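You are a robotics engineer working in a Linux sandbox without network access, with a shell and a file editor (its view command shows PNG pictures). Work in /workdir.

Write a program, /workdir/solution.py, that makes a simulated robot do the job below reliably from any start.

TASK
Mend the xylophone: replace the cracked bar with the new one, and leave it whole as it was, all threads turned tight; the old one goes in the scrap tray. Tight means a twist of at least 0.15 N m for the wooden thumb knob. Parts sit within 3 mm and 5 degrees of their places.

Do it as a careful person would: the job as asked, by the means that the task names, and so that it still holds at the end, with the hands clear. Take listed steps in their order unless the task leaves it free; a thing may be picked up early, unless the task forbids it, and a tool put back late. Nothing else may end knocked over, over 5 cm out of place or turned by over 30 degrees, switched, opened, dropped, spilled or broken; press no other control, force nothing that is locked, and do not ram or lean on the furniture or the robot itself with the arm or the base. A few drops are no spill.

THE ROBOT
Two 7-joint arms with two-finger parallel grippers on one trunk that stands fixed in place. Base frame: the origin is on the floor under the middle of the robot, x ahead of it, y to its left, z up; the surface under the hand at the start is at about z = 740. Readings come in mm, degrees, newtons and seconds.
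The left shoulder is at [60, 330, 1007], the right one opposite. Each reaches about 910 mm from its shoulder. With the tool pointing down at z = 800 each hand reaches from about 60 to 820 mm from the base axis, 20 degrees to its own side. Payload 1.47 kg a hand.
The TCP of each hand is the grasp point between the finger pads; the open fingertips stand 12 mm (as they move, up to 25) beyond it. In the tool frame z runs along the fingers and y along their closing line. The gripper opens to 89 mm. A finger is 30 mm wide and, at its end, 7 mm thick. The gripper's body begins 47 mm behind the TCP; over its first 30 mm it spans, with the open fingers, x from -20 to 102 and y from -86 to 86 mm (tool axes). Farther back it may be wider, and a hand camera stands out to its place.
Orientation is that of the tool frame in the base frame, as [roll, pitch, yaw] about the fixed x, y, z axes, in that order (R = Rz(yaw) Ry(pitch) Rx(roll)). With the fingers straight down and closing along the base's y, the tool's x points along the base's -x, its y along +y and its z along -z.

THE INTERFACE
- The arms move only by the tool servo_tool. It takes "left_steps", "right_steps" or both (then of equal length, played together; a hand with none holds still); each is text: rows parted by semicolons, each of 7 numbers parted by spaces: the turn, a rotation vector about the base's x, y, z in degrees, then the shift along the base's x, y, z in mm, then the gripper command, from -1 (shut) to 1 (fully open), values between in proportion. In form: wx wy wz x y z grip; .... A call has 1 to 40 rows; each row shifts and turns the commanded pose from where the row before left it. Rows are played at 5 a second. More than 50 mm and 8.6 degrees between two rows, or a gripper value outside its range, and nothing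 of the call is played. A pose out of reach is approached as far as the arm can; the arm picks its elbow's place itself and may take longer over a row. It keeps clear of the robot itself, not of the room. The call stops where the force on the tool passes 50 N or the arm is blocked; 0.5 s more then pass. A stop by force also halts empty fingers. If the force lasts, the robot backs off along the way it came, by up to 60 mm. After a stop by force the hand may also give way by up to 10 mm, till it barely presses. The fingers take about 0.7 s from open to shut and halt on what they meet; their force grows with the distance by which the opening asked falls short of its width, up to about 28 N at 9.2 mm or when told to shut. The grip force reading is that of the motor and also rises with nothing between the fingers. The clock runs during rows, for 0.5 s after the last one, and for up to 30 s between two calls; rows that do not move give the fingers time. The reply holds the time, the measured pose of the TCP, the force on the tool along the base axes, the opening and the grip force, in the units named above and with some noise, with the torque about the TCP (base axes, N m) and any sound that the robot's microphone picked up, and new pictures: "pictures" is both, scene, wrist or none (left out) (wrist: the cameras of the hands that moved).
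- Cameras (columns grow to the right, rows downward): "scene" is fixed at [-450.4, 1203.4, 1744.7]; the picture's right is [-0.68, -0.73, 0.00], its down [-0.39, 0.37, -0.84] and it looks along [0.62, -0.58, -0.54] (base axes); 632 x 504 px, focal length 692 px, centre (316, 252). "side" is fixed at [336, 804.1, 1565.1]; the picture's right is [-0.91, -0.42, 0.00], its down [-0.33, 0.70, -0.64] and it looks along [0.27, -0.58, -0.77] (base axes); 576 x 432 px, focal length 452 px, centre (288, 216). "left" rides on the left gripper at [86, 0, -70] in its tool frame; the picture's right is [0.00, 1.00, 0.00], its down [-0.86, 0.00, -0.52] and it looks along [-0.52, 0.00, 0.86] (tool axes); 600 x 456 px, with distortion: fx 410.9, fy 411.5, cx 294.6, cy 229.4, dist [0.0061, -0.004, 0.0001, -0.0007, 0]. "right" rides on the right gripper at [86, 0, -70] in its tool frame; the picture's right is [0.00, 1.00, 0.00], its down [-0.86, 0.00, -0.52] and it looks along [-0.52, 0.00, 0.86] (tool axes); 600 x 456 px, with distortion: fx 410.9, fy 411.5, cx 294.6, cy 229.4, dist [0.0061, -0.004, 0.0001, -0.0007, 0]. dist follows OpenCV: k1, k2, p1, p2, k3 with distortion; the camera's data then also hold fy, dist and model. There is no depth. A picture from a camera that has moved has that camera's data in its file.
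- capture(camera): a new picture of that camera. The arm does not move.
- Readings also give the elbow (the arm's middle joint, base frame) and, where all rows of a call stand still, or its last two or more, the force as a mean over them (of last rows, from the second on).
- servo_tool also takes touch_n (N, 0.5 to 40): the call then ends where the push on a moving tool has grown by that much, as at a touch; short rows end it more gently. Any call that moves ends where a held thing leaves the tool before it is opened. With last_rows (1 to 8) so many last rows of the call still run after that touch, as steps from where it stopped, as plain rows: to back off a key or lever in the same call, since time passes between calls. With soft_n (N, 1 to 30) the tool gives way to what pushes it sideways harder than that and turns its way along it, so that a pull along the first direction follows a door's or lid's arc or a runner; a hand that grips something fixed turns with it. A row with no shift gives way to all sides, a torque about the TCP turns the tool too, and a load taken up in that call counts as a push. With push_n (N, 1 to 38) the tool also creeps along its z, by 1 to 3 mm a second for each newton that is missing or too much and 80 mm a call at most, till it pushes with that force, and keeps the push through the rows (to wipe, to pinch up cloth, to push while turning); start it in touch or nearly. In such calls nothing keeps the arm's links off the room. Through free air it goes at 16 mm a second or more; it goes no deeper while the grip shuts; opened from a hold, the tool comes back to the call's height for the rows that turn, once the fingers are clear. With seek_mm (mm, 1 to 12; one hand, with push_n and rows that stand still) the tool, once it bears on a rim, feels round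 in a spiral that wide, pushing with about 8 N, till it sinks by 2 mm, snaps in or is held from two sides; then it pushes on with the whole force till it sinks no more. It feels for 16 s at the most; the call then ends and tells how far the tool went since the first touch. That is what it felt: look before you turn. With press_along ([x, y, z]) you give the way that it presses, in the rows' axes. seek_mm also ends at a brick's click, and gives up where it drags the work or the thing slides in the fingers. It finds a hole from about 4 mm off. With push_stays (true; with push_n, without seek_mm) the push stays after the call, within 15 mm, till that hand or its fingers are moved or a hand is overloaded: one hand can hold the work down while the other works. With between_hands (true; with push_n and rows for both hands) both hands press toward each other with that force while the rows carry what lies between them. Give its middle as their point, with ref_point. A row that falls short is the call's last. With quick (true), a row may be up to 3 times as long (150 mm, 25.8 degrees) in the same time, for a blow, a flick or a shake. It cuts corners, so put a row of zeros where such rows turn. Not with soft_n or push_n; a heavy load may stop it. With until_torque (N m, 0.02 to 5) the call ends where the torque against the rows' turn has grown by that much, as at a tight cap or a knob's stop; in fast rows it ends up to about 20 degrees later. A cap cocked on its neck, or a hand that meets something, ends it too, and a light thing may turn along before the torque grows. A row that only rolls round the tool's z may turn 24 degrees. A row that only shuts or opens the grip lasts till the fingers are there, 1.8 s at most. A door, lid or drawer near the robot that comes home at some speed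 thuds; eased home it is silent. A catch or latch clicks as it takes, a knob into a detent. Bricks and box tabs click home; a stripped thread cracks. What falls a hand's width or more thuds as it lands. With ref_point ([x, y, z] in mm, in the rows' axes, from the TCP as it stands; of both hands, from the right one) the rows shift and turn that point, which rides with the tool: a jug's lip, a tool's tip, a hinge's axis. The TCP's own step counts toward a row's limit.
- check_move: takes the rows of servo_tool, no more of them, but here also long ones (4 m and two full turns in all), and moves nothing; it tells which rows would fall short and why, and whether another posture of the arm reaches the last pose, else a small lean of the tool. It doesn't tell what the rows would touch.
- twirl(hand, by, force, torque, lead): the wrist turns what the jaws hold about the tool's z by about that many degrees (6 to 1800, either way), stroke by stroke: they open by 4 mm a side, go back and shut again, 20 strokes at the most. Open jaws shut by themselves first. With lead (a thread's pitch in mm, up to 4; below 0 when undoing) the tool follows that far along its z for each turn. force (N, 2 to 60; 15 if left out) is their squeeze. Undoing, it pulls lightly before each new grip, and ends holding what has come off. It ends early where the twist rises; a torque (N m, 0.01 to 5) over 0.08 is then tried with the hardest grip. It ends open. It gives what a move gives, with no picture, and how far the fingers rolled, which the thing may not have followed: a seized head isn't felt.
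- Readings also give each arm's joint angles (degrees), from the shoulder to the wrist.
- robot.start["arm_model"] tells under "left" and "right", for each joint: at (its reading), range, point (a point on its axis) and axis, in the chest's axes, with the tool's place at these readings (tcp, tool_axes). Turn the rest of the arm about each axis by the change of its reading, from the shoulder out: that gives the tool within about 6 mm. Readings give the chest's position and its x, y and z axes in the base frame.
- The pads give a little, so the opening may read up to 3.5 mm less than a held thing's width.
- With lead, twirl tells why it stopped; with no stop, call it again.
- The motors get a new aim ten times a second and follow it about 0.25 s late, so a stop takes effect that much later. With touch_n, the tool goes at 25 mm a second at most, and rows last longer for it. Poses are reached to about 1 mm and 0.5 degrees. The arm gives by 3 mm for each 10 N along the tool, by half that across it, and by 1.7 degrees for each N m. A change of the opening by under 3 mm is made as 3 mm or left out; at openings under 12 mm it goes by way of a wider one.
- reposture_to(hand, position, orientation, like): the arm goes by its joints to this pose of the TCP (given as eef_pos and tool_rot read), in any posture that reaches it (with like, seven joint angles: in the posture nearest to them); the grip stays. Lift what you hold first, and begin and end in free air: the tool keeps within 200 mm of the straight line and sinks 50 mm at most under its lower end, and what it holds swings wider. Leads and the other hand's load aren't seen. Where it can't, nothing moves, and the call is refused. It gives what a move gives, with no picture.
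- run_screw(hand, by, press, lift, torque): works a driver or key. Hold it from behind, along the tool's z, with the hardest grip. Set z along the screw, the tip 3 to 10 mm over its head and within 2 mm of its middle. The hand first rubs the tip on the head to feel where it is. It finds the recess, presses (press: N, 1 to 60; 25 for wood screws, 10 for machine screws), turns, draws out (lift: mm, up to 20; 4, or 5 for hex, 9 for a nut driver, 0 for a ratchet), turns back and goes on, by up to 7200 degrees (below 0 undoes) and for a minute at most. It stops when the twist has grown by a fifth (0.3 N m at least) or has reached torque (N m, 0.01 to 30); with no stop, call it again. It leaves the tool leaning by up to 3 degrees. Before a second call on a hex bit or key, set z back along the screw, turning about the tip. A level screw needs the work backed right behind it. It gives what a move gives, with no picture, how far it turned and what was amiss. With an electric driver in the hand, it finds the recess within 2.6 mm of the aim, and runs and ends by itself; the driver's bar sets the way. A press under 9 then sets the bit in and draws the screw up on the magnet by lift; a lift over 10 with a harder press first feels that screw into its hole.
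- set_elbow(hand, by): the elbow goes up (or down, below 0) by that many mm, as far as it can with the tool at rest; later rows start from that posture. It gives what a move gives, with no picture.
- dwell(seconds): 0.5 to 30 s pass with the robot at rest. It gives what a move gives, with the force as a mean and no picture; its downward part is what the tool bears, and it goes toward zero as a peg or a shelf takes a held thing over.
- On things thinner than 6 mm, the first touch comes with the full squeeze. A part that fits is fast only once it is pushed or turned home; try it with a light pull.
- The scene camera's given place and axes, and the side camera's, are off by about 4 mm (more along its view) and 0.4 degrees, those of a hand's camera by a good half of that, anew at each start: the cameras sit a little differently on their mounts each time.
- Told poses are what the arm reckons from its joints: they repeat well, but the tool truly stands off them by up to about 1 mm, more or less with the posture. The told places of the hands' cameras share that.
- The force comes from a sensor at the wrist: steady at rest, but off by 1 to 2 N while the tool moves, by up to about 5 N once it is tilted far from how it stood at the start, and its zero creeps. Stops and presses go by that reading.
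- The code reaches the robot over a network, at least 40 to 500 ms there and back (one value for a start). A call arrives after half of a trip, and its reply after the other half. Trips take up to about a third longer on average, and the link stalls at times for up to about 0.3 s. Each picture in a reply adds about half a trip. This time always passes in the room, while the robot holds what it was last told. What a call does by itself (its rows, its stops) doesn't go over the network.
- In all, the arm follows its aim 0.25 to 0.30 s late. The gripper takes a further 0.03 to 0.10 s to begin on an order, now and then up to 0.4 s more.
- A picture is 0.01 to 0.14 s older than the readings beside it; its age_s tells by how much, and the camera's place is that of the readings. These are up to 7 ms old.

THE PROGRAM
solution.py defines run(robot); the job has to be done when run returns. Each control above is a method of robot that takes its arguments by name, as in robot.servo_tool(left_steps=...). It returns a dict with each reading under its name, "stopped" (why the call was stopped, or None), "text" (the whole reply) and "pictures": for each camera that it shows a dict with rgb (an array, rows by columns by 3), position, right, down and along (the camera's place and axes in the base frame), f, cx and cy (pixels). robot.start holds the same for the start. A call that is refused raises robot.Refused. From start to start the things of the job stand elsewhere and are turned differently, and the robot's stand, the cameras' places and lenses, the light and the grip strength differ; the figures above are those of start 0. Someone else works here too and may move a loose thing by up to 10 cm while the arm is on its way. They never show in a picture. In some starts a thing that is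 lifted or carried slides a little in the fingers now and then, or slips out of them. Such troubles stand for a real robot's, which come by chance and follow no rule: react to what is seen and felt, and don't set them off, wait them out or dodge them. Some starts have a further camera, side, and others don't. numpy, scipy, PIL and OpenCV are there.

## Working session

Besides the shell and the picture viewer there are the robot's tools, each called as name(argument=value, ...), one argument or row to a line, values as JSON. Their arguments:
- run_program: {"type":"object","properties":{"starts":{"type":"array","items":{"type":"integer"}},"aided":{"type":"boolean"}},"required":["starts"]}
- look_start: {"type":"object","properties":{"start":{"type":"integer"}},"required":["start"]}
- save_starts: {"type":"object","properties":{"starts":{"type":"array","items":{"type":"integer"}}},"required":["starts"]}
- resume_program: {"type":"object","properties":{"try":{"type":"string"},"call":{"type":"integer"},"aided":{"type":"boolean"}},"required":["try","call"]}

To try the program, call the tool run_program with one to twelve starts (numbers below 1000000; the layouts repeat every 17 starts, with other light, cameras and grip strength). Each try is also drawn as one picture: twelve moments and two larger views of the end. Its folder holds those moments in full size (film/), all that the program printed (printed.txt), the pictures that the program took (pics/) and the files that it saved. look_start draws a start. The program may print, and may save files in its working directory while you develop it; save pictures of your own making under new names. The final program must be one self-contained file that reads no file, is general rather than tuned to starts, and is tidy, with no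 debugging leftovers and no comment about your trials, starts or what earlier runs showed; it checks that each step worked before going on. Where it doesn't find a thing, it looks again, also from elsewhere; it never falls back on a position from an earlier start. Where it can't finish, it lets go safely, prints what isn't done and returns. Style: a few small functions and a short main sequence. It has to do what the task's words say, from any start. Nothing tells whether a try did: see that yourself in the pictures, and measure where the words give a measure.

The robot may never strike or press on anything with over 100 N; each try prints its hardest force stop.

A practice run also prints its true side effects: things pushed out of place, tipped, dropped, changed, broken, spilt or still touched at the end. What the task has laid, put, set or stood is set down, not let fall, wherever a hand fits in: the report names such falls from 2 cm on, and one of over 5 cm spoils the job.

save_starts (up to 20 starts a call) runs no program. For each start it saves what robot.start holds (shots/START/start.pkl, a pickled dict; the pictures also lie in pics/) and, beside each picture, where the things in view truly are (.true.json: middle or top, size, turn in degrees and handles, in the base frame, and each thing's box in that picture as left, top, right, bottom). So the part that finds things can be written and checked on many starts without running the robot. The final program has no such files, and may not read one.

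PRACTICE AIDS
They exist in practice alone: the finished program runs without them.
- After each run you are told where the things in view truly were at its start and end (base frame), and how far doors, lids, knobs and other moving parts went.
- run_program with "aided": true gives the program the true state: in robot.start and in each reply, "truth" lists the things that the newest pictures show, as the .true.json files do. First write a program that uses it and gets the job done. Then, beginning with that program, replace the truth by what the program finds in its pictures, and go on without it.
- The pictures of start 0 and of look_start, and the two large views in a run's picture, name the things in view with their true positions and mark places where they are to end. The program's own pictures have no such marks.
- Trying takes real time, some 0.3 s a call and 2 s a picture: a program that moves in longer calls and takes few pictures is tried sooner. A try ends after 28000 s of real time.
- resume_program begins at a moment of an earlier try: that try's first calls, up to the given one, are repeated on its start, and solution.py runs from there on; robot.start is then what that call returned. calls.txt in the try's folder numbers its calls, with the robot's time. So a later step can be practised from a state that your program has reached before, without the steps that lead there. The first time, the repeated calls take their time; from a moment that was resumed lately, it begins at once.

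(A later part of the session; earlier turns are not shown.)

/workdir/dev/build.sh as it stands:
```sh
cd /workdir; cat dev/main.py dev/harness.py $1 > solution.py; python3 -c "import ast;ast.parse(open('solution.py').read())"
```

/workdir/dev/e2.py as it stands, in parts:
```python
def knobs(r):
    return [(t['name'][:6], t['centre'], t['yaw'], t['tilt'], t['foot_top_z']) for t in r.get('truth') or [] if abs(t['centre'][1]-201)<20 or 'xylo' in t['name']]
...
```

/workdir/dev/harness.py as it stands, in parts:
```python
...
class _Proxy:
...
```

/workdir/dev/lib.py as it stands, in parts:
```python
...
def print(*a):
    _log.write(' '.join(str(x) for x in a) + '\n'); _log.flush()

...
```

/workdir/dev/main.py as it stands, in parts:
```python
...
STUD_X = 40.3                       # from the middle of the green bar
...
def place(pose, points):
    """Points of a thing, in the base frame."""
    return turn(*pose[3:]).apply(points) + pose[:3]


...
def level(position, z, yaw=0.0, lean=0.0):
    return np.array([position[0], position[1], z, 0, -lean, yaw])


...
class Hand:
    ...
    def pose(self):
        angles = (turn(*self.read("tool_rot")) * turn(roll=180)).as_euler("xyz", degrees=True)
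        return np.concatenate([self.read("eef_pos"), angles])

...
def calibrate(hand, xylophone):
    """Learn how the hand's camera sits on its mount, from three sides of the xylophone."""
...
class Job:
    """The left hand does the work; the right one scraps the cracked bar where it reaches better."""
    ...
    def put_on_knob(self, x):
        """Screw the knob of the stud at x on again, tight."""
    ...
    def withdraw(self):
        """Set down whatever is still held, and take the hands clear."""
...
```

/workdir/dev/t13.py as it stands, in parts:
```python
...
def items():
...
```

run_program(
  starts=[200,205],
  aided=true,
)

```text
start 200: the program ran to its end; ended at 622 s after 278 calls; force stops 0; side effects: none; picture: runs/041_start200/film.png
truly, at the start (base frame, mm): toy xylophone middle [711.0, 184.0, 765.0], turned -90.0 degrees; red bar middle [711.0, 292.0, 776.0], turned -90.0 degrees; orange bar middle [711.0, 238.0, 776.0], turned -90.0 degrees; yellow bar middle [711.0, 184.0, 776.0], turned -90.0 degrees; new bar middle [710.0, 469.0, 758.0], turned -100.0 degrees; blue bar middle [711.0, 76.0, 776.0], turned -90.0 degrees; wooden thumb knob middle [662.0, 292.0, 790.0], turned -90.0 degrees; wooden thumb knob middle [761.0, 292.0, 790.0], turned -90.0 degrees; wooden thumb knob middle [665.0, 238.0, 790.0], turned -90.0 degrees; wooden thumb knob middle [758.0, 238.0, 790.0], turned -90.0 degrees; wooden thumb knob middle [668.0, 184.0, 790.0], turned -90.0 degrees; wooden thumb knob middle [755.0, 184.0, 790.0], turned -90.0 degrees; wooden thumb knob middle [671.0, 130.0, 790.0], turned -90.0 degrees; wooden thumb knob middle [752.0, 130.0, 790.0], turned -90.0 degrees; wooden thumb knob middle [674.0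, 76.0, 790.0], turned -90.0 degrees; wooden thumb knob middle [749.0, 76.0, 790.0], turned -90.0 degrees
truly, at the end (base frame, mm): toy xylophone middle [713.0, 180.0, 765.0], turned -90.0 degrees; red bar middle [712.0, 288.0, 776.0], turned -90.0 degrees; orange bar middle [713.0, 234.0, 776.0], turned -90.0 degrees; yellow bar middle [713.0, 180.0, 776.0], turned -90.0 degrees; new bar middle [714.0, 126.0, 776.0], turned -90.0 degrees; blue bar middle [714.0, 72.0, 776.0], turned -90.0 degrees; wooden thumb knob middle [663.0, 287.0, 790.0], turned -89.0 degrees; wooden thumb knob middle [762.0, 288.0, 790.0], turned -89.0 degrees; wooden thumb knob middle [666.0, 233.0, 790.0], turned -89.0 degrees; wooden thumb knob middle [759.0, 234.0, 790.0], turned -89.0 degrees; wooden thumb knob middle [670.0, 180.0, 790.0], turned -89.0 degrees; wooden thumb knob middle [757.0, 180.0, 790.0], turned -89.0 degrees; wooden thumb knob middle [673.0, 126.0, 790.0], turned -179.0 degrees; wooden thumb knob middle [754.0, 126.0, 790.0], turned -176.0 degrees; wooden thumb knob middle [677.0, 72.0, 790.0], turned -89.0 degrees; wooden thumb knob middle [751.0, 72.0, 790.0], turned -89.0 degrees
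The xylophone is mended.

start 205: the program ran to its end; ended at 697 s after 289 calls; force stops 0; side effects: none; picture: runs/041_start205/film.png
truly, at the start (base frame, mm): toy xylophone middle [676.0, 78.0, 765.0], turned -90.0 degrees; red bar middle [676.0, 186.0, 776.0], turned -90.0 degrees; orange bar middle [676.0, 132.0, 776.0], turned -90.0 degrees; yellow bar middle [676.0, 78.0, 776.0], turned -90.0 degrees; new bar middle [668.0, 365.0, 758.0], turned -100.0 degrees; blue bar middle [676.0, -30.0, 776.0], turned -90.0 degrees; wooden thumb knob middle [626.0, 186.0, 790.0], turned -90.0 degrees; wooden thumb knob middle [726.0, 186.0, 790.0], turned -90.0 degrees; wooden thumb knob middle [629.0, 132.0, 790.0], turned -90.0 degrees; wooden thumb knob middle [723.0, 132.0, 790.0], turned -90.0 degrees; wooden thumb knob middle [632.0, 78.0, 790.0], turned -90.0 degrees; wooden thumb knob middle [719.0, 78.0, 790.0], turned -90.0 degrees; wooden thumb knob middle [636.0, 24.0, 790.0], turned -90.0 degrees; wooden thumb knob middle [716.0, 24.0, 790.0], turned -90.0 degrees; wooden thumb knob middle [639.0, -30.0, 790.0], turned -90.0 degrees; wooden thumb knob middle [713.0, -30.0, 790.0], turned -90.0 degrees
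truly, at the end (base frame, mm): toy xylophone middle [676.0, 78.0, 765.0], turned -91.0 degrees; red bar middle [678.0, 186.0, 776.0], turned -91.0 degrees; orange bar middle [677.0, 132.0, 776.0], turned -91.0 degrees; yellow bar middle [676.0, 78.0, 776.0], turned -91.0 degrees; new bar middle [676.0, 24.0, 776.0], turned -91.0 degrees; blue bar middle [674.0, -30.0, 776.0], turned -91.0 degrees; wooden thumb knob middle [628.0, 187.0, 790.0], turned -91.0 degrees; wooden thumb knob middle [728.0, 185.0, 790.0], turned -91.0 degrees; wooden thumb knob middle [630.0, 133.0, 790.0], turned -91.0 degrees; wooden thumb knob middle [724.0, 131.0, 790.0], turned -91.0 degrees; wooden thumb knob middle [633.0, 79.0, 790.0], turned -91.0 degrees; wooden thumb knob middle [720.0, 77.0, 790.0], turned -91.0 degrees; wooden thumb knob middle [635.0, 25.0, 790.0], turned 155.0 degrees; wooden thumb knob middle [716.0, 23.0, 790.0], turned 160.0 degrees; wooden thumb knob middle [637.0, -29.0, 790.0], turned -91.0 degrees; wooden thumb knob middle [712.0, -31.0, 790.0], turned -91.0 degrees
The xylophone is mended.
```

```bash
cd /workdir && python3 dev/sumry.py '041_*'; for r in 041_start200 041_start205; do n=$(grep -n '> put_on_knob' runs/$r/log.txt | head -1 | cut -d: -f1); m=$(grep -n '> start_thread' runs/$r/log.txt | head -1 | cut -d: -f1); sed -n "${n},${m}p" runs/$r/log.txt | grep -v '< match\|< fit\|> find\|draw_near' | sed 's/ J [-0-9 ]* F / F /' | cut -c1-210; done
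```

```text
041_start200 J1max 61 | slide@16 slide@269 
041_start205 J1max 63 | slide@16 reposr@114 slide@280 
> put_on_knob (_, 40.30) 
   #155 352.5 servo l 2 d 0.0 0.0 6.1 0.0 | p 648.9 134.1 860.1 r 179.7 -26.9 -0.1 F 0.6 -0.4 0.5 T 0.02 op 39.9 
   #156 354.2 servo l 5 d 44.9 -0.1 16.0 0.4 | p 693.5 133.6 875.7 r -179.7 0.0 0.2 F 0.2 -0.1 0.0 T -0.01 op 39.9 
   #157 capture left [('toy xy', [693, 188, 765], -90, 0), ('new ba', [694, 134, 776], -90, 0), ('wooden', [562, 104, 748], 52, 0), ('wooden', [565, 166, 748], 54, 0)]
  < find  = [694.1 134.7 776.1 0. 0. 0.2]
 > pick_knob (left, knob) 
   #158 357.1 servo l 7 d -196.5 32.1 60.2 -0.3 | p 496.6 165.8 936.1 r 179.7 -19.9 0.3 F 0.7 -0.5 0.5 T 0.02 op 39.9 
   #159 capture left [('toy xy', [693, 188, 765], -90, 0), ('new ba', [694, 134, 776], -90, 0), ('wooden', [562, 104, 748], 52, 0), ('wooden', [565, 166, 748], 54, 0)]
  < find  = [564.3 166.5 748. 0. -0. 0. ]
  #160 capture left [('toy xy', [693, 188, 765], -90, 0), ('new ba', [694, 134, 776], -90, 0), ('wooden', [562, 104, 748], 52, 0), ('wooden', [565, 166, 748], 54, 0)]
  > pinch_knob (left, [564.3 166.5 740. 0. -0. -90. ]) 
   #161 358.4 servo l 1 d 0.0 0.0 0.0 0.0 | p 496.8 165.8 935.9 r 179.7 -19.8 0.3 F 0.7 -0.3 0.3 T 0.01 op 35.9 
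   #162 361.8 servo l 14 d 67.5 0.7 -102.9 -90.2 | p 564.6 167.4 833.5 r 179.7 -0.3 -90.0 F 0.5 -0.4 0.2 T 0.0 op 35.9 
   #163 362.9 servo l 2 d -0.3 -0.9 -0.5 0.0 | p 564.2 166.5 832.4 r -180.0 0.2 -90.0 F 0.5 -0.2 0.0 T 0.0 op 35.9 
   #164 368.9 servo l 27 d 0.0 0.0 -65.4 0.0 | p 564.3 166.2 767.9 r -180.0 0.2 -90.0 F 0.5 -0.3 0.4 T -0.02 op 35.9 
   #165 369.9 servo l 1 d 0.0 0.0 0.0 0.0 | p 564.1 166.3 767.9 r -179.6 -0.1 -90.0 F 0.7 -0.3 0.3 T 0.0 op 24.8 
  < pinch_knob  = True
  #166 371.9 servo l 6 d 0.0 0.0 0.0 90.0 | p 564.4 166.4 768.2 r -179.8 0.1 0.1 F 0.5 -0.2 0.2 T -0.01 op 34.9 
  #167 373.3 servo l 1 d 0.0 0.0 0.0 0.0 | p 564.3 166.4 768.2 r -179.9 0.1 0.0 F 0.4 -0.1 0.2 T -0.01 op 24.8 
 < pick_knob  = True
 > start_thread (left, xylophone, 40.30) 
> put_on_knob (_, 40.30) 
   #166 411.1 servo l 2 d 0.0 0.0 6.7 0.0 | p 611.7 33.7 860.0 r 179.8 -26.8 -0.1 F 0.0 0.1 0.1 T 0.0 op 39.9 
   #167 413.0 servo l 5 d 44.2 -0.1 15.9 -0.2 | p 656.5 34.1 875.7 r -179.8 -0.1 -0.4 F -0.1 0.3 -0.1 T 0.02 op 39.9 
   #168 capture left [('toy xy', [655, 87, 765], -90, 0), ('new ba', [656, 33, 776], -90, 0), ('wooden', [526, 4, 748], 41, 0), ('wooden', [526, 66, 748], 45, 0)]
  < find  = [655.7 33.9 775.9 -0. 0. -0.4]
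 > pick_knob (left, knob) 
   #169 416.1 servo l 7 d -197.7 32.1 60.2 0.4 | p 457.2 66.7 935.3 r 179.8 -19.9 -0.1 F 0.0 0.0 0.0 T 0.01 op 39.9 
   #170 capture left [('toy xy', [655, 87, 765], -90, 0), ('new ba', [656, 33, 776], -90, 0), ('wooden', [526, 4, 748], 41, 0), ('wooden', [526, 66, 748], 45, 0)]
  < find  = [526.8 66.6 748. 0. -0. -0. ]
  #171 capture left [('toy xy', [655, 87, 765], -90, 0), ('new ba', [656, 33, 776], -90, 0), ('wooden', [526, 4, 748], 41, 0), ('wooden', [526, 66, 748], 45, 0)]
  > pinch_knob (left, [526.8 66.6 740. 0. -0. -90. ]) 
   #172 418.3 servo l 1 d 0.0 0.0 0.0 0.0 | p 457.6 66.5 935.3 r 179.8 -19.8 -0.1 F 0.0 0.2 0.1 T 0.0 op 36.0 
   #173 421.8 servo l 14 d 69.2 0.1 -102.3 -89.9 | p 527.4 66.5 833.1 r -179.7 -0.3 -89.9 F -0.1 0.4 0.1 T 0.02 op 36.0 
   #174 428.0 servo l 27 d 0.0 0.0 -66.1 0.0 | p 527.2 66.6 768.4 r -179.7 -0.3 -89.8 F 0.1 0.2 0.4 T 0.02 op 36.0 
   #175 429.2 servo l 1 d 0.0 0.0 0.0 0.0 | p 527.2 66.8 768.8 r -179.8 -0.1 -89.8 F 0.0 0.2 0.4 T 0.02 op 24.8 
  < pinch_knob  = True
  #176 431.4 servo l 6 d 0.0 0.0 0.0 90.0 | p 526.5 66.6 768.6 r -179.9 0.0 0.1 F 0.0 0.2 0.1 T 0.02 op 34.6 
  #177 432.6 servo l 1 d 0.0 0.0 0.0 0.0 | p 526.6 66.7 768.7 r -179.9 0.0 0.0 F 0.0 0.3 0.1 T 0.02 op 24.8 
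 < pick_knob  = True
 > start_thread (left, xylophone, 40.30) 
```

```bash
cd /workdir && for r in 041_start200 041_start205; do grep -B1 '< calibrate' runs/$r/log.txt | head -2| cut -c1-250; grep -A1 '> slide (' runs/$r/log.txt | head -1; done
cat > dev/e_resc.py <<'EOF'

def run(robot):
    robot = _Proxy(robot); job = Job(robot); h = job.left
    h.jaws = 40 / 44.5 - 1
    p = h.pose
    a = p[1] > 120
    job.xylophone.pose = np.array([693., 135, 776, 0, 0, 0]) if a else np.array([653.5, 34.5, 776, 0, 0, 0])
    calibrate(h, job.xylophone)
    job.slid = np.array([-18., 4, 0, 0, 0, 0])
    for x, k in job.knobs.items():
        k.pose = level(place(job.xylophone.pose, [-130, 0.8 * x, 0]), k.z); k.far_limit = job.xylophone.pose[0] + 125
    try:
        job.put_on_knob(STUD_X); print('far done')
    except Unfinished as e:
        print(e)
    job.withdraw()
EOF
sh dev/build.sh dev/e_resc.py
```

```text
  < fit ((pic7, pic9, pic11), (red, orange, yellow, blue)) = ([712.1 130.1 776. 0.2 -0. -0. ], [-0.3 1.5 1. 0.3 0. -0. ], 73.00)
 < calibrate  = None
  > slide (_, [-20.2 5.8 0. 0. 0. 0. ]) 
  < fit ((pic7, pic9, pic11), (red, orange, yellow, blue)) = ([676.7 24.3 775.8 -0. 0. -0.2], [-0.2 2.4 3.1 0.2 -0. -0. ], 76.00)
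 < calibrate  = None
  > slide (_, [-21.8 10.1 0. 0. 0. 0. ]) 
```

resume_program(
  try="040_start200",
  call=167,
  aided=true,
)

```text
start 200: the program ran to its end; ended at 546 s after 87 calls; force stops 0; side effects: none; picture: runs/042_start200/film.png
truly, at the start (base frame, mm): toy xylophone middle [711.0, 184.0, 765.0], turned -90.0 degrees; red bar middle [711.0, 292.0, 776.0], turned -90.0 degrees; orange bar middle [711.0, 238.0, 776.0], turned -90.0 degrees; yellow bar middle [711.0, 184.0, 776.0], turned -90.0 degrees; new bar middle [710.0, 469.0, 758.0], turned -100.0 degrees; blue bar middle [711.0, 76.0, 776.0], turned -90.0 degrees; wooden thumb knob middle [662.0, 292.0, 790.0], turned -90.0 degrees; wooden thumb knob middle [761.0, 292.0, 790.0], turned -90.0 degrees; wooden thumb knob middle [665.0, 238.0, 790.0], turned -90.0 degrees; wooden thumb knob middle [758.0, 238.0, 790.0], turned -90.0 degrees; wooden thumb knob middle [668.0, 184.0, 790.0], turned -90.0 degrees; wooden thumb knob middle [755.0, 184.0, 790.0], turned -90.0 degrees; wooden thumb knob middle [671.0, 130.0, 790.0], turned -90.0 degrees; wooden thumb knob middle [752.0, 130.0, 790.0], turned -90.0 degrees; wooden thumb knob middle [674.0, 76.0, 790.0], turned -90.0 degrees; wooden thumb knob middle [749.0, 76.0, 790.0], turned -90.0 degrees
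truly, at the end (base frame, mm): toy xylophone middle [694.0, 189.0, 765.0], turned -89.0 degrees; red bar middle [693.0, 297.0, 776.0], turned -89.0 degrees; orange bar middle [693.0, 243.0, 776.0], turned -89.0 degrees; yellow bar middle [694.0, 189.0, 776.0], turned -89.0 degrees; new bar middle [694.0, 135.0, 776.0], turned -90.0 degrees; blue bar middle [695.0, 81.0, 776.0], turned -89.0 degrees; wooden thumb knob middle [643.0, 296.0, 790.0], turned -89.0 degrees; wooden thumb knob middle [742.0, 297.0, 790.0], turned -89.0 degrees; wooden thumb knob middle [646.0, 242.0, 790.0], turned -89.0 degrees; wooden thumb knob middle [740.0, 243.0, 790.0], turned -89.0 degrees; wooden thumb knob middle [650.0, 188.0, 790.0], turned -89.0 degrees; wooden thumb knob middle [737.0, 189.0, 790.0], turned -89.0 degrees; wooden thumb knob middle [562.0, 105.0, 748.0], turned 51.0 degrees; wooden thumb knob middle [735.0, 135.0, 790.0], turned 178.0 degrees; wooden thumb knob middle [658.0, 80.0, 790.0], turned -89.0 degrees; wooden thumb knob middle [732.0, 81.0, 790.0], turned -89.0 degrees
far done
```

resume_program(
  try="040_start205",
  call=178,
  aided=true,
)

```text
start 205: the program ran to its end; ended at 621 s after 87 calls; force stops 0; side effects: none; picture: runs/043_start205/film.png
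truly, at the start (base frame, mm): toy xylophone middle [676.0, 78.0, 765.0], turned -90.0 degrees; red bar middle [676.0, 186.0, 776.0], turned -90.0 degrees; orange bar middle [676.0, 132.0, 776.0], turned -90.0 degrees; yellow bar middle [676.0, 78.0, 776.0], turned -90.0 degrees; new bar middle [668.0, 365.0, 758.0], turned -100.0 degrees; blue bar middle [676.0, -30.0, 776.0], turned -90.0 degrees; wooden thumb knob middle [626.0, 186.0, 790.0], turned -90.0 degrees; wooden thumb knob middle [726.0, 186.0, 790.0], turned -90.0 degrees; wooden thumb knob middle [629.0, 132.0, 790.0], turned -90.0 degrees; wooden thumb knob middle [723.0, 132.0, 790.0], turned -90.0 degrees; wooden thumb knob middle [632.0, 78.0, 790.0], turned -90.0 degrees; wooden thumb knob middle [719.0, 78.0, 790.0], turned -90.0 degrees; wooden thumb knob middle [636.0, 24.0, 790.0], turned -90.0 degrees; wooden thumb knob middle [716.0, 24.0, 790.0], turned -90.0 degrees; wooden thumb knob middle [639.0, -30.0, 790.0], turned -90.0 degrees; wooden thumb knob middle [713.0, -30.0, 790.0], turned -90.0 degrees
truly, at the end (base frame, mm): toy xylophone middle [655.0, 88.0, 765.0], turned -90.0 degrees; red bar middle [656.0, 196.0, 776.0], turned -90.0 degrees; orange bar middle [655.0, 142.0, 776.0], turned -90.0 degrees; yellow bar middle [655.0, 88.0, 776.0], turned -90.0 degrees; new bar middle [656.0, 34.0, 776.0], turned -89.0 degrees; blue bar middle [655.0, -20.0, 776.0], turned -90.0 degrees; wooden thumb knob middle [606.0, 196.0, 790.0], turned -90.0 degrees; wooden thumb knob middle [705.0, 196.0, 790.0], turned -90.0 degrees; wooden thumb knob middle [609.0, 142.0, 790.0], turned -90.0 degrees; wooden thumb knob middle [702.0, 142.0, 790.0], turned -90.0 degrees; wooden thumb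 knob middle [612.0, 88.0, 790.0], turned -90.0 degrees; wooden thumb knob middle [699.0, 88.0, 790.0], turned -90.0 degrees; wooden thumb knob middle [526.0, 3.0, 748.0], turned 41.0 degrees; wooden thumb knob middle [696.0, 34.0, 790.0], turned 158.0 degrees; wooden thumb knob middle [618.0, -20.0, 790.0], turned -90.0 degrees; wooden thumb knob middle [692.0, -20.0, 790.0], turned -90.0 degrees
far done
```

```bash
cd /workdir; python3 dev/sumry.py '042_*' '043_*'; for r in 042_start200 043_start205; do n=$(grep -n '> put_on_knob' runs/$r/log.txt | head -1 | cut -d: -f1); m=$(grep -n '> start_thread' runs/$r/log.txt | head -1 | cut -d: -f1); sed -n "${n},${m}p" runs/$r/log.txt | grep -v '< match\|< fit\|> find\|draw_near' | sed "s/ J [-0-9 ]* F / F /; s/('new ba[^)]*), //" | cut -c1-190; done
```

```text
042_start200 J1max 34 | pick_knob=F@29 
043_start205 J1max 46 | pick_knob=F@29 
> put_on_knob (_, 40.30) 
   #11 391.9 servo l 2 d 0.0 -0.0 -10.6 -0.2 | p 692.5 135.3 875.7 r -179.8 0.3 0.5 F 0.6 -0.7 -0.1 T 0.0 op 39.9 
   #12 capture left [('toy xy', [693, 189, 765], -90, 0), ('wooden', [562, 105, 748], 51, 0), ('wooden', [585, 231, 748], 55, 0)]
  < find  = [693.3 134.8 775.9 -0. 0. 0.3]
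 > pick_knob (left, knob) 
   #13 394.8 servo l 7 d -198.0 30.9 60.2 -0.5 | p 495.2 167.0 935.4 r 179.7 -20.1 -0.1 F 0.6 -0.6 -0.2 T 0.02 op 39.9 
   #14 capture left [('toy xy', [693, 189, 765], -90, 0), ('wooden', [562, 105, 748], 51, 0), ('wooden', [585, 231, 748], 55, 0)]
   #15 396.2 servo l 3 d 21.1 63.3 0.5 0.2 | p 516.2 229.8 936.2 r -179.8 -20.1 -0.3 F 0.5 -0.9 -0.1 T 0.03 op 39.9 
   #16 capture left [('toy xy', [693, 189, 765], -90, 0), ('wooden', [562, 105, 748], 51, 0), ('wooden', [585, 231, 748], 55, 0)]
  < find  = [584.9 230.8 748. 0. -0. -0. ]
  #17 capture left [('toy xy', [693, 189, 765], -90, 0), ('wooden', [562, 105, 748], 51, 0), ('wooden', [585, 231, 748], 55, 0)]
  > free_spot (left, [584.9 230.8 748. 0. -0. -0. ]) 
   #18 397.8 servo l 1 d 0.0 0.0 0.0 0.0 | p 516.4 229.7 936.3 r -179.8 -20.1 -0.3 F 0.3 -0.6 0.0 T 0.02 op 88.8 
   #19 398.8 servo l 2 d 0.1 1.1 -8.4 0.2 | p 516.6 230.8 928.0 r 179.8 -19.9 0.3 F 0.6 -0.6 0.7 T 0.02 op 88.8 
   #20 capture left [('toy xy', [693, 189, 765], -90, 0), ('wooden', [562, 105, 748], 51, 0), ('wooden', [585, 231, 748], 55, 0)]
  < free_spot  = [570.9 170.8 740. ]
  > pinch_knob (left, [584.9 230.8 748. 0. -0. 10. ]) 
   #21 400.2 servo l 1 d 0.0 0.0 0.0 0.0 | p 516.5 230.8 928.1 r 179.8 -19.9 0.3 F 0.5 -0.7 0.7 T 0.03 op 35.7 
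   #22 401.6 servo l 4 d 68.4 -0.0 -95.1 9.7 | p 584.7 230.3 832.5 r -179.7 0.1 9.8 F 0.2 -0.3 0.1 T -0.02 op 35.7 
   #23 407.6 servo l 27 d 0.0 0.0 -65.5 0.0 | p 584.7 230.6 768.1 r -179.7 0.0 9.8 F 0.4 -0.4 0.1 T 0.0 op 35.7 
   #24 408.7 servo l 1 d 0.0 0.0 0.0 0.0 | p 584.7 230.6 768.3 r -179.7 0.0 9.8 F 0.5 -0.3 0.5 T 0.0 op 24.8 
  < pinch_knob  = True
  > stand_knob (left, [570.9 170.8 740. ]) 
   #25 410.1 servo l 4 d 0.0 0.0 64.7 0.0 | p 584.6 230.5 832.8 r -179.7 0.0 9.8 F 0.7 -0.5 0.0 T 0.0 op 24.8 
   #26 411.5 servo l 4 d -13.7 -59.7 0.0 0.0 | p 570.7 171.0 832.3 r 179.9 0.3 9.8 F 0.5 0.1 0.1 T -0.01 op 24.8 
   #27 417.7 servo l 27 d 0.0 0.0 -67.3 0.0 | p 571.3 170.8 768.3 r 179.9 0.3 9.9 F 0.7 0.1 1.0 T 0.0 op 24.8 STOP stopped in row 27 (left hand): the force on the tool changed by as much as 
   #28 418.8 servo l 1 d 0.0 0.0 0.0 0.0 | p 571.3 170.8 768.2 r 179.9 0.3 9.9 F 0.7 -0.1 0.8 T -0.01 op 39.9 
   #29 420.4 servo l 5 d 0.0 0.0 91.8 0.0 | p 570.4 171.0 860.0 r 179.8 0.1 9.9 F 0.2 -0.9 0.2 T 0.0 op 39.9 
  < stand_knob  = None
 < pick_knob  = False
 #30 421.2 servo l 1 d 0.0 0.0 0.0 0.0 | p 570.3 171.1 859.5 r 179.9 0.2 9.9 F 0.4 -0.9 0.2 T -0.01 op 39.9 
   #31 422.8 servo l 5 d 123.0 -36.3 16.4 -9.6 | p 694.3 134.7 876.1 r -180.0 -0.3 0.0 F 0.7 0.0 0.4 T -0.01 op 39.9 
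   #32 capture left [('toy xy', [693, 189, 765], -90, 0), ('wooden', [562, 105, 748], 51, 0), ('wooden', [572, 171, 748], 55, 0)]
  < find  = [693.5 135. 776.2 0. 0. 0.3]
 > pick_knob (left, knob) 
   #33 425.7 servo l 7 d -191.8 36.1 59.8 0.0 | p 501.3 171.2 936.2 r 179.9 -19.7 0.1 F 0.5 -0.3 0.7 T 0.01 op 39.9 
   #34 capture left [('toy xy', [693, 189, 765], -90, 0), ('wooden', [562, 105, 748], 51, 0), ('wooden', [572, 171, 748], 55, 0)]
  < find  = [571.6 170.6 748. 0. 0. -0. ]
  #35 capture left [('toy xy', [693, 189, 765], -90, 0), ('wooden', [562, 105, 748], 51, 0), ('wooden', [572, 171, 748], 55, 0)]
  > pinch_knob (left, [571.6 170.6 740. 0. -0. -90. ]) 
   #36 427.1 servo l 1 d 0.0 0.0 0.0 0.0 | p 501.6 171.1 936.1 r 179.9 -19.7 0.1 F 0.4 -0.1 0.6 T 0.0 op 35.9 
   #37 430.5 servo l 14 d 70.0 -0.5 -103.1 -90.1 | p 571.7 170.7 833.1 r 179.8 -0.1 -90.1 F 0.4 -0.4 0.0 T -0.01 op 35.9 
   #38 436.6 servo l 27 d 0.0 0.0 -66.1 0.0 | p 571.9 170.6 768.6 r 179.8 -0.1 -90.0 F 0.4 -0.5 0.5 T -0.01 op 35.9 
   #39 437.7 servo l 1 d 0.0 0.0 0.0 0.0 | p 571.9 170.6 768.9 r 179.8 -0.1 -90.0 F 0.6 -0.1 0.9 T -0.01 op 24.8 
  < pinch_knob  = True
  #40 439.8 servo l 6 d 0.0 0.0 0.0 90.0 | p 572.5 170.6 768.9 r 179.8 0.0 0.2 F 0.5 -0.5 0.1 T -0.01 op 34.9 
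  #41 440.8 servo l 1 d 0.0 0.0 0.0 0.0 | p 571.6 171.2 769.0 r 179.8 0.0 0.1 F 0.5 -0.3 0.6 T 0.0 op 24.8 
 < pick_knob  = True
 > start_thread (left, xylophone, 40.30) 
> put_on_knob (_, 40.30) 
   #11 452.0 servo l 2 d 2.6 0.2 -10.4 0.4 | p 656.7 34.5 876.0 r 179.7 0.2 -0.1 F 0.1 0.1 0.1 T 0.02 op 39.9 
   #12 capture left [('toy xy', [656, 88, 765], -90, 0), ('wooden', [526, 3, 748], 41, 0), ('wooden', [561, 106, 748], 44, 0)]
  < find  = [656.6 34.4 775.9 -0. 0. -0.2]
 > pick_knob (left, knob) 
   #13 455.2 servo l 7 d -198.7 32.5 59.9 0.2 | p 458.1 67.2 935.1 r -179.8 -20.3 -0.2 F 0.2 0.2 -0.1 T 0.0 op 39.9 
   #14 capture left [('toy xy', [656, 88, 765], -90, 0), ('wooden', [526, 3, 748], 41, 0), ('wooden', [561, 106, 748], 44, 0)]
   #15 457.1 servo l 3 d 35.2 39.3 0.8 0.1 | p 493.4 105.9 937.0 r 179.6 -20.1 0.3 F -0.3 0.2 0.2 T 0.0 op 39.9 
   #16 capture left [('toy xy', [656, 88, 765], -90, 0), ('wooden', [526, 3, 748], 41, 0), ('wooden', [561, 106, 748], 44, 0)]
  < find  = [562.1 106.8 748. 0. -0. 0. ]
  #17 capture left [('toy xy', [656, 88, 765], -90, 0), ('wooden', [526, 3, 748], 41, 0), ('wooden', [561, 106, 748], 44, 0)]
  > free_spot (left, [562.1 106.8 748. 0. -0. 0. ]) 
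   #18 459.5 servo l 1 d 0.0 0.0 0.0 0.0 | p 493.2 105.8 937.0 r 179.6 -20.1 0.3 F -0.4 0.2 0.2 T 0.0 op 88.8 
   #19 460.6 servo l 2 d 0.5 1.0 -9.1 -0.2 | p 493.7 106.8 927.4 r -179.9 -19.8 0.2 F -0.2 0.2 -0.1 T 0.0 op 88.8 
   #20 capture left [('toy xy', [656, 88, 765], -90, 0), ('wooden', [526, 3, 748], 41, 0), ('wooden', [561, 106, 748], 44, 0)]
  < free_spot  = [502.1 92.8 740. ]
  > pinch_knob (left, [558.1 106.5 748. 0. -0. 5. ]) 
   #21 462.5 servo l 1 d 0.0 0.0 0.0 0.0 | p 493.8 106.7 927.7 r 180.0 -19.8 0.2 F -0.1 0.1 -0.1 T 0.0 op 36.0 
   #22 464.2 servo l 4 d 64.3 -0.2 -94.7 4.8 | p 558.0 106.7 832.7 r -179.9 -0.1 4.8 F 0.2 0.4 0.1 T 0.02 op 36.0 
   #23 470.4 servo l 27 d 0.0 0.0 -65.7 0.0 | p 558.5 106.6 768.2 r -179.9 -0.1 4.8 F -0.1 0.5 0.2 T 0.02 op 36.0 
   #24 471.9 servo l 1 d 0.0 0.0 0.0 0.0 | p 558.5 106.6 768.2 r -179.9 -0.2 4.8 F -0.1 0.2 0.2 T 0.03 op 24.8 
  < pinch_knob  = True
  > stand_knob (left, [498.1 92.5 740. ]) 
   #25 473.4 servo l 4 d 0.0 0.0 64.8 0.0 | p 558.0 106.8 833.3 r -179.9 -0.1 4.8 F -0.1 0.2 0.0 T 0.01 op 24.8 
   #26 475.0 servo l 4 d -59.9 -14.3 0.0 0.0 | p 497.2 92.2 833.0 r -179.9 -0.1 4.8 F -0.3 0.3 -0.1 T 0.02 op 24.8 
   #27 481.7 servo l 28 d 0.0 0.0 -68.0 0.0 | p 498.0 92.2 768.0 r -179.9 -0.2 4.8 F 0.2 0.5 0.7 T 0.03 op 24.8 STOP stopped in row 28 (left hand): the force on the tool changed by as much a
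   #28 482.9 servo l 1 d 0.0 0.0 0.0 0.0 | p 498.0 92.2 768.0 r -179.9 -0.2 4.8 F -0.1 0.4 0.3 T 0.03 op 39.9 
   #29 484.8 servo l 5 d 0.0 0.0 92.0 0.0 | p 497.9 91.9 860.0 r -179.9 -0.2 4.8 F 0.1 0.3 -0.2 T 0.01 op 39.9 
  < stand_knob  = None
 < pick_knob  = False
 #30 485.8 servo l 1 d 0.0 0.0 0.0 0.0 | p 497.9 92.0 859.6 r -179.9 -0.1 4.8 F 0.0 0.4 -0.2 T 0.01 op 39.9 
   #31 487.8 servo l 6 d 158.7 -57.6 16.3 -5.0 | p 656.5 34.5 876.0 r 179.9 0.2 -0.1 F -0.4 0.3 -0.1 T 0.02 op 39.9 
   #32 capture left [('toy xy', [656, 88, 765], -90, 0), ('wooden', [526, 3, 748], 41, 0), ('wooden', [501, 92, 748], 44, 0)]
  < find  = [656.6 34.5 775.9 -0. 0. -0.2]
 > pick_knob (left, knob) 
   #33 491.2 servo l 7 d -222.8 58.3 59.9 0.1 | p 434.1 93.3 936.3 r 179.8 -20.1 0.0 F 0.0 0.4 0.2 T -0.01 op 39.9 
   #34 capture left [('toy xy', [656, 88, 765], -90, 0), ('wooden', [526, 3, 748], 41, 0), ('wooden', [501, 92, 748], 44, 0)]
  < find  = [501.7 92.7 748. 0. -0. -0. ]
  #35 capture left [('toy xy', [656, 88, 765], -90, 0), ('wooden', [526, 3, 748], 41, 0), ('wooden', [501, 92, 748], 44, 0)]
  > pinch_knob (left, [501.7 92.7 740. 0. -0. -90. ]) 
   #36 493.3 servo l 1 d 0.0 0.0 0.0 0.0 | p 434.0 93.3 936.3 r 179.8 -20.0 0.0 F -0.1 0.4 0.1 T -0.01 op 36.0 
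   #37 496.9 servo l 14 d 67.7 -0.6 -103.3 -90.0 | p 501.8 92.7 833.8 r -179.9 0.1 -90.0 F -0.1 0.5 0.1 T 0.02 op 36.0 
   #38 503.0 servo l 27 d 0.0 0.0 -66.8 0.0 | p 501.9 93.3 765.8 r -179.8 0.1 -89.9 F -0.2 0.3 0.0 T 0.02 op 36.0 
   #39 504.3 servo l 1 d 0.0 0.0 0.0 0.0 | p 501.9 93.3 765.9 r -179.8 0.1 -89.9 F 0.0 0.5 0.1 T 0.02 op 24.8 
  < pinch_knob  = True
  #40 506.5 servo l 6 d 0.0 0.0 0.0 90.0 | p 501.9 93.3 765.9 r -180.0 -0.1 -0.1 F 0.1 0.5 0.1 T 0.02 op 34.6 
  #41 507.7 servo l 1 d 0.0 0.0 0.0 0.0 | p 501.9 93.3 765.9 r 180.0 0.0 0.0 F -0.1 0.5 0.2 T 0.01 op 24.8 
 < pick_knob  = True
 > start_thread (left, xylophone, 40.30) 
```

```bash
cd /workdir && cp dev/main.py dev/main_041.py && sh dev/build.sh
```

```text
(no output)
```

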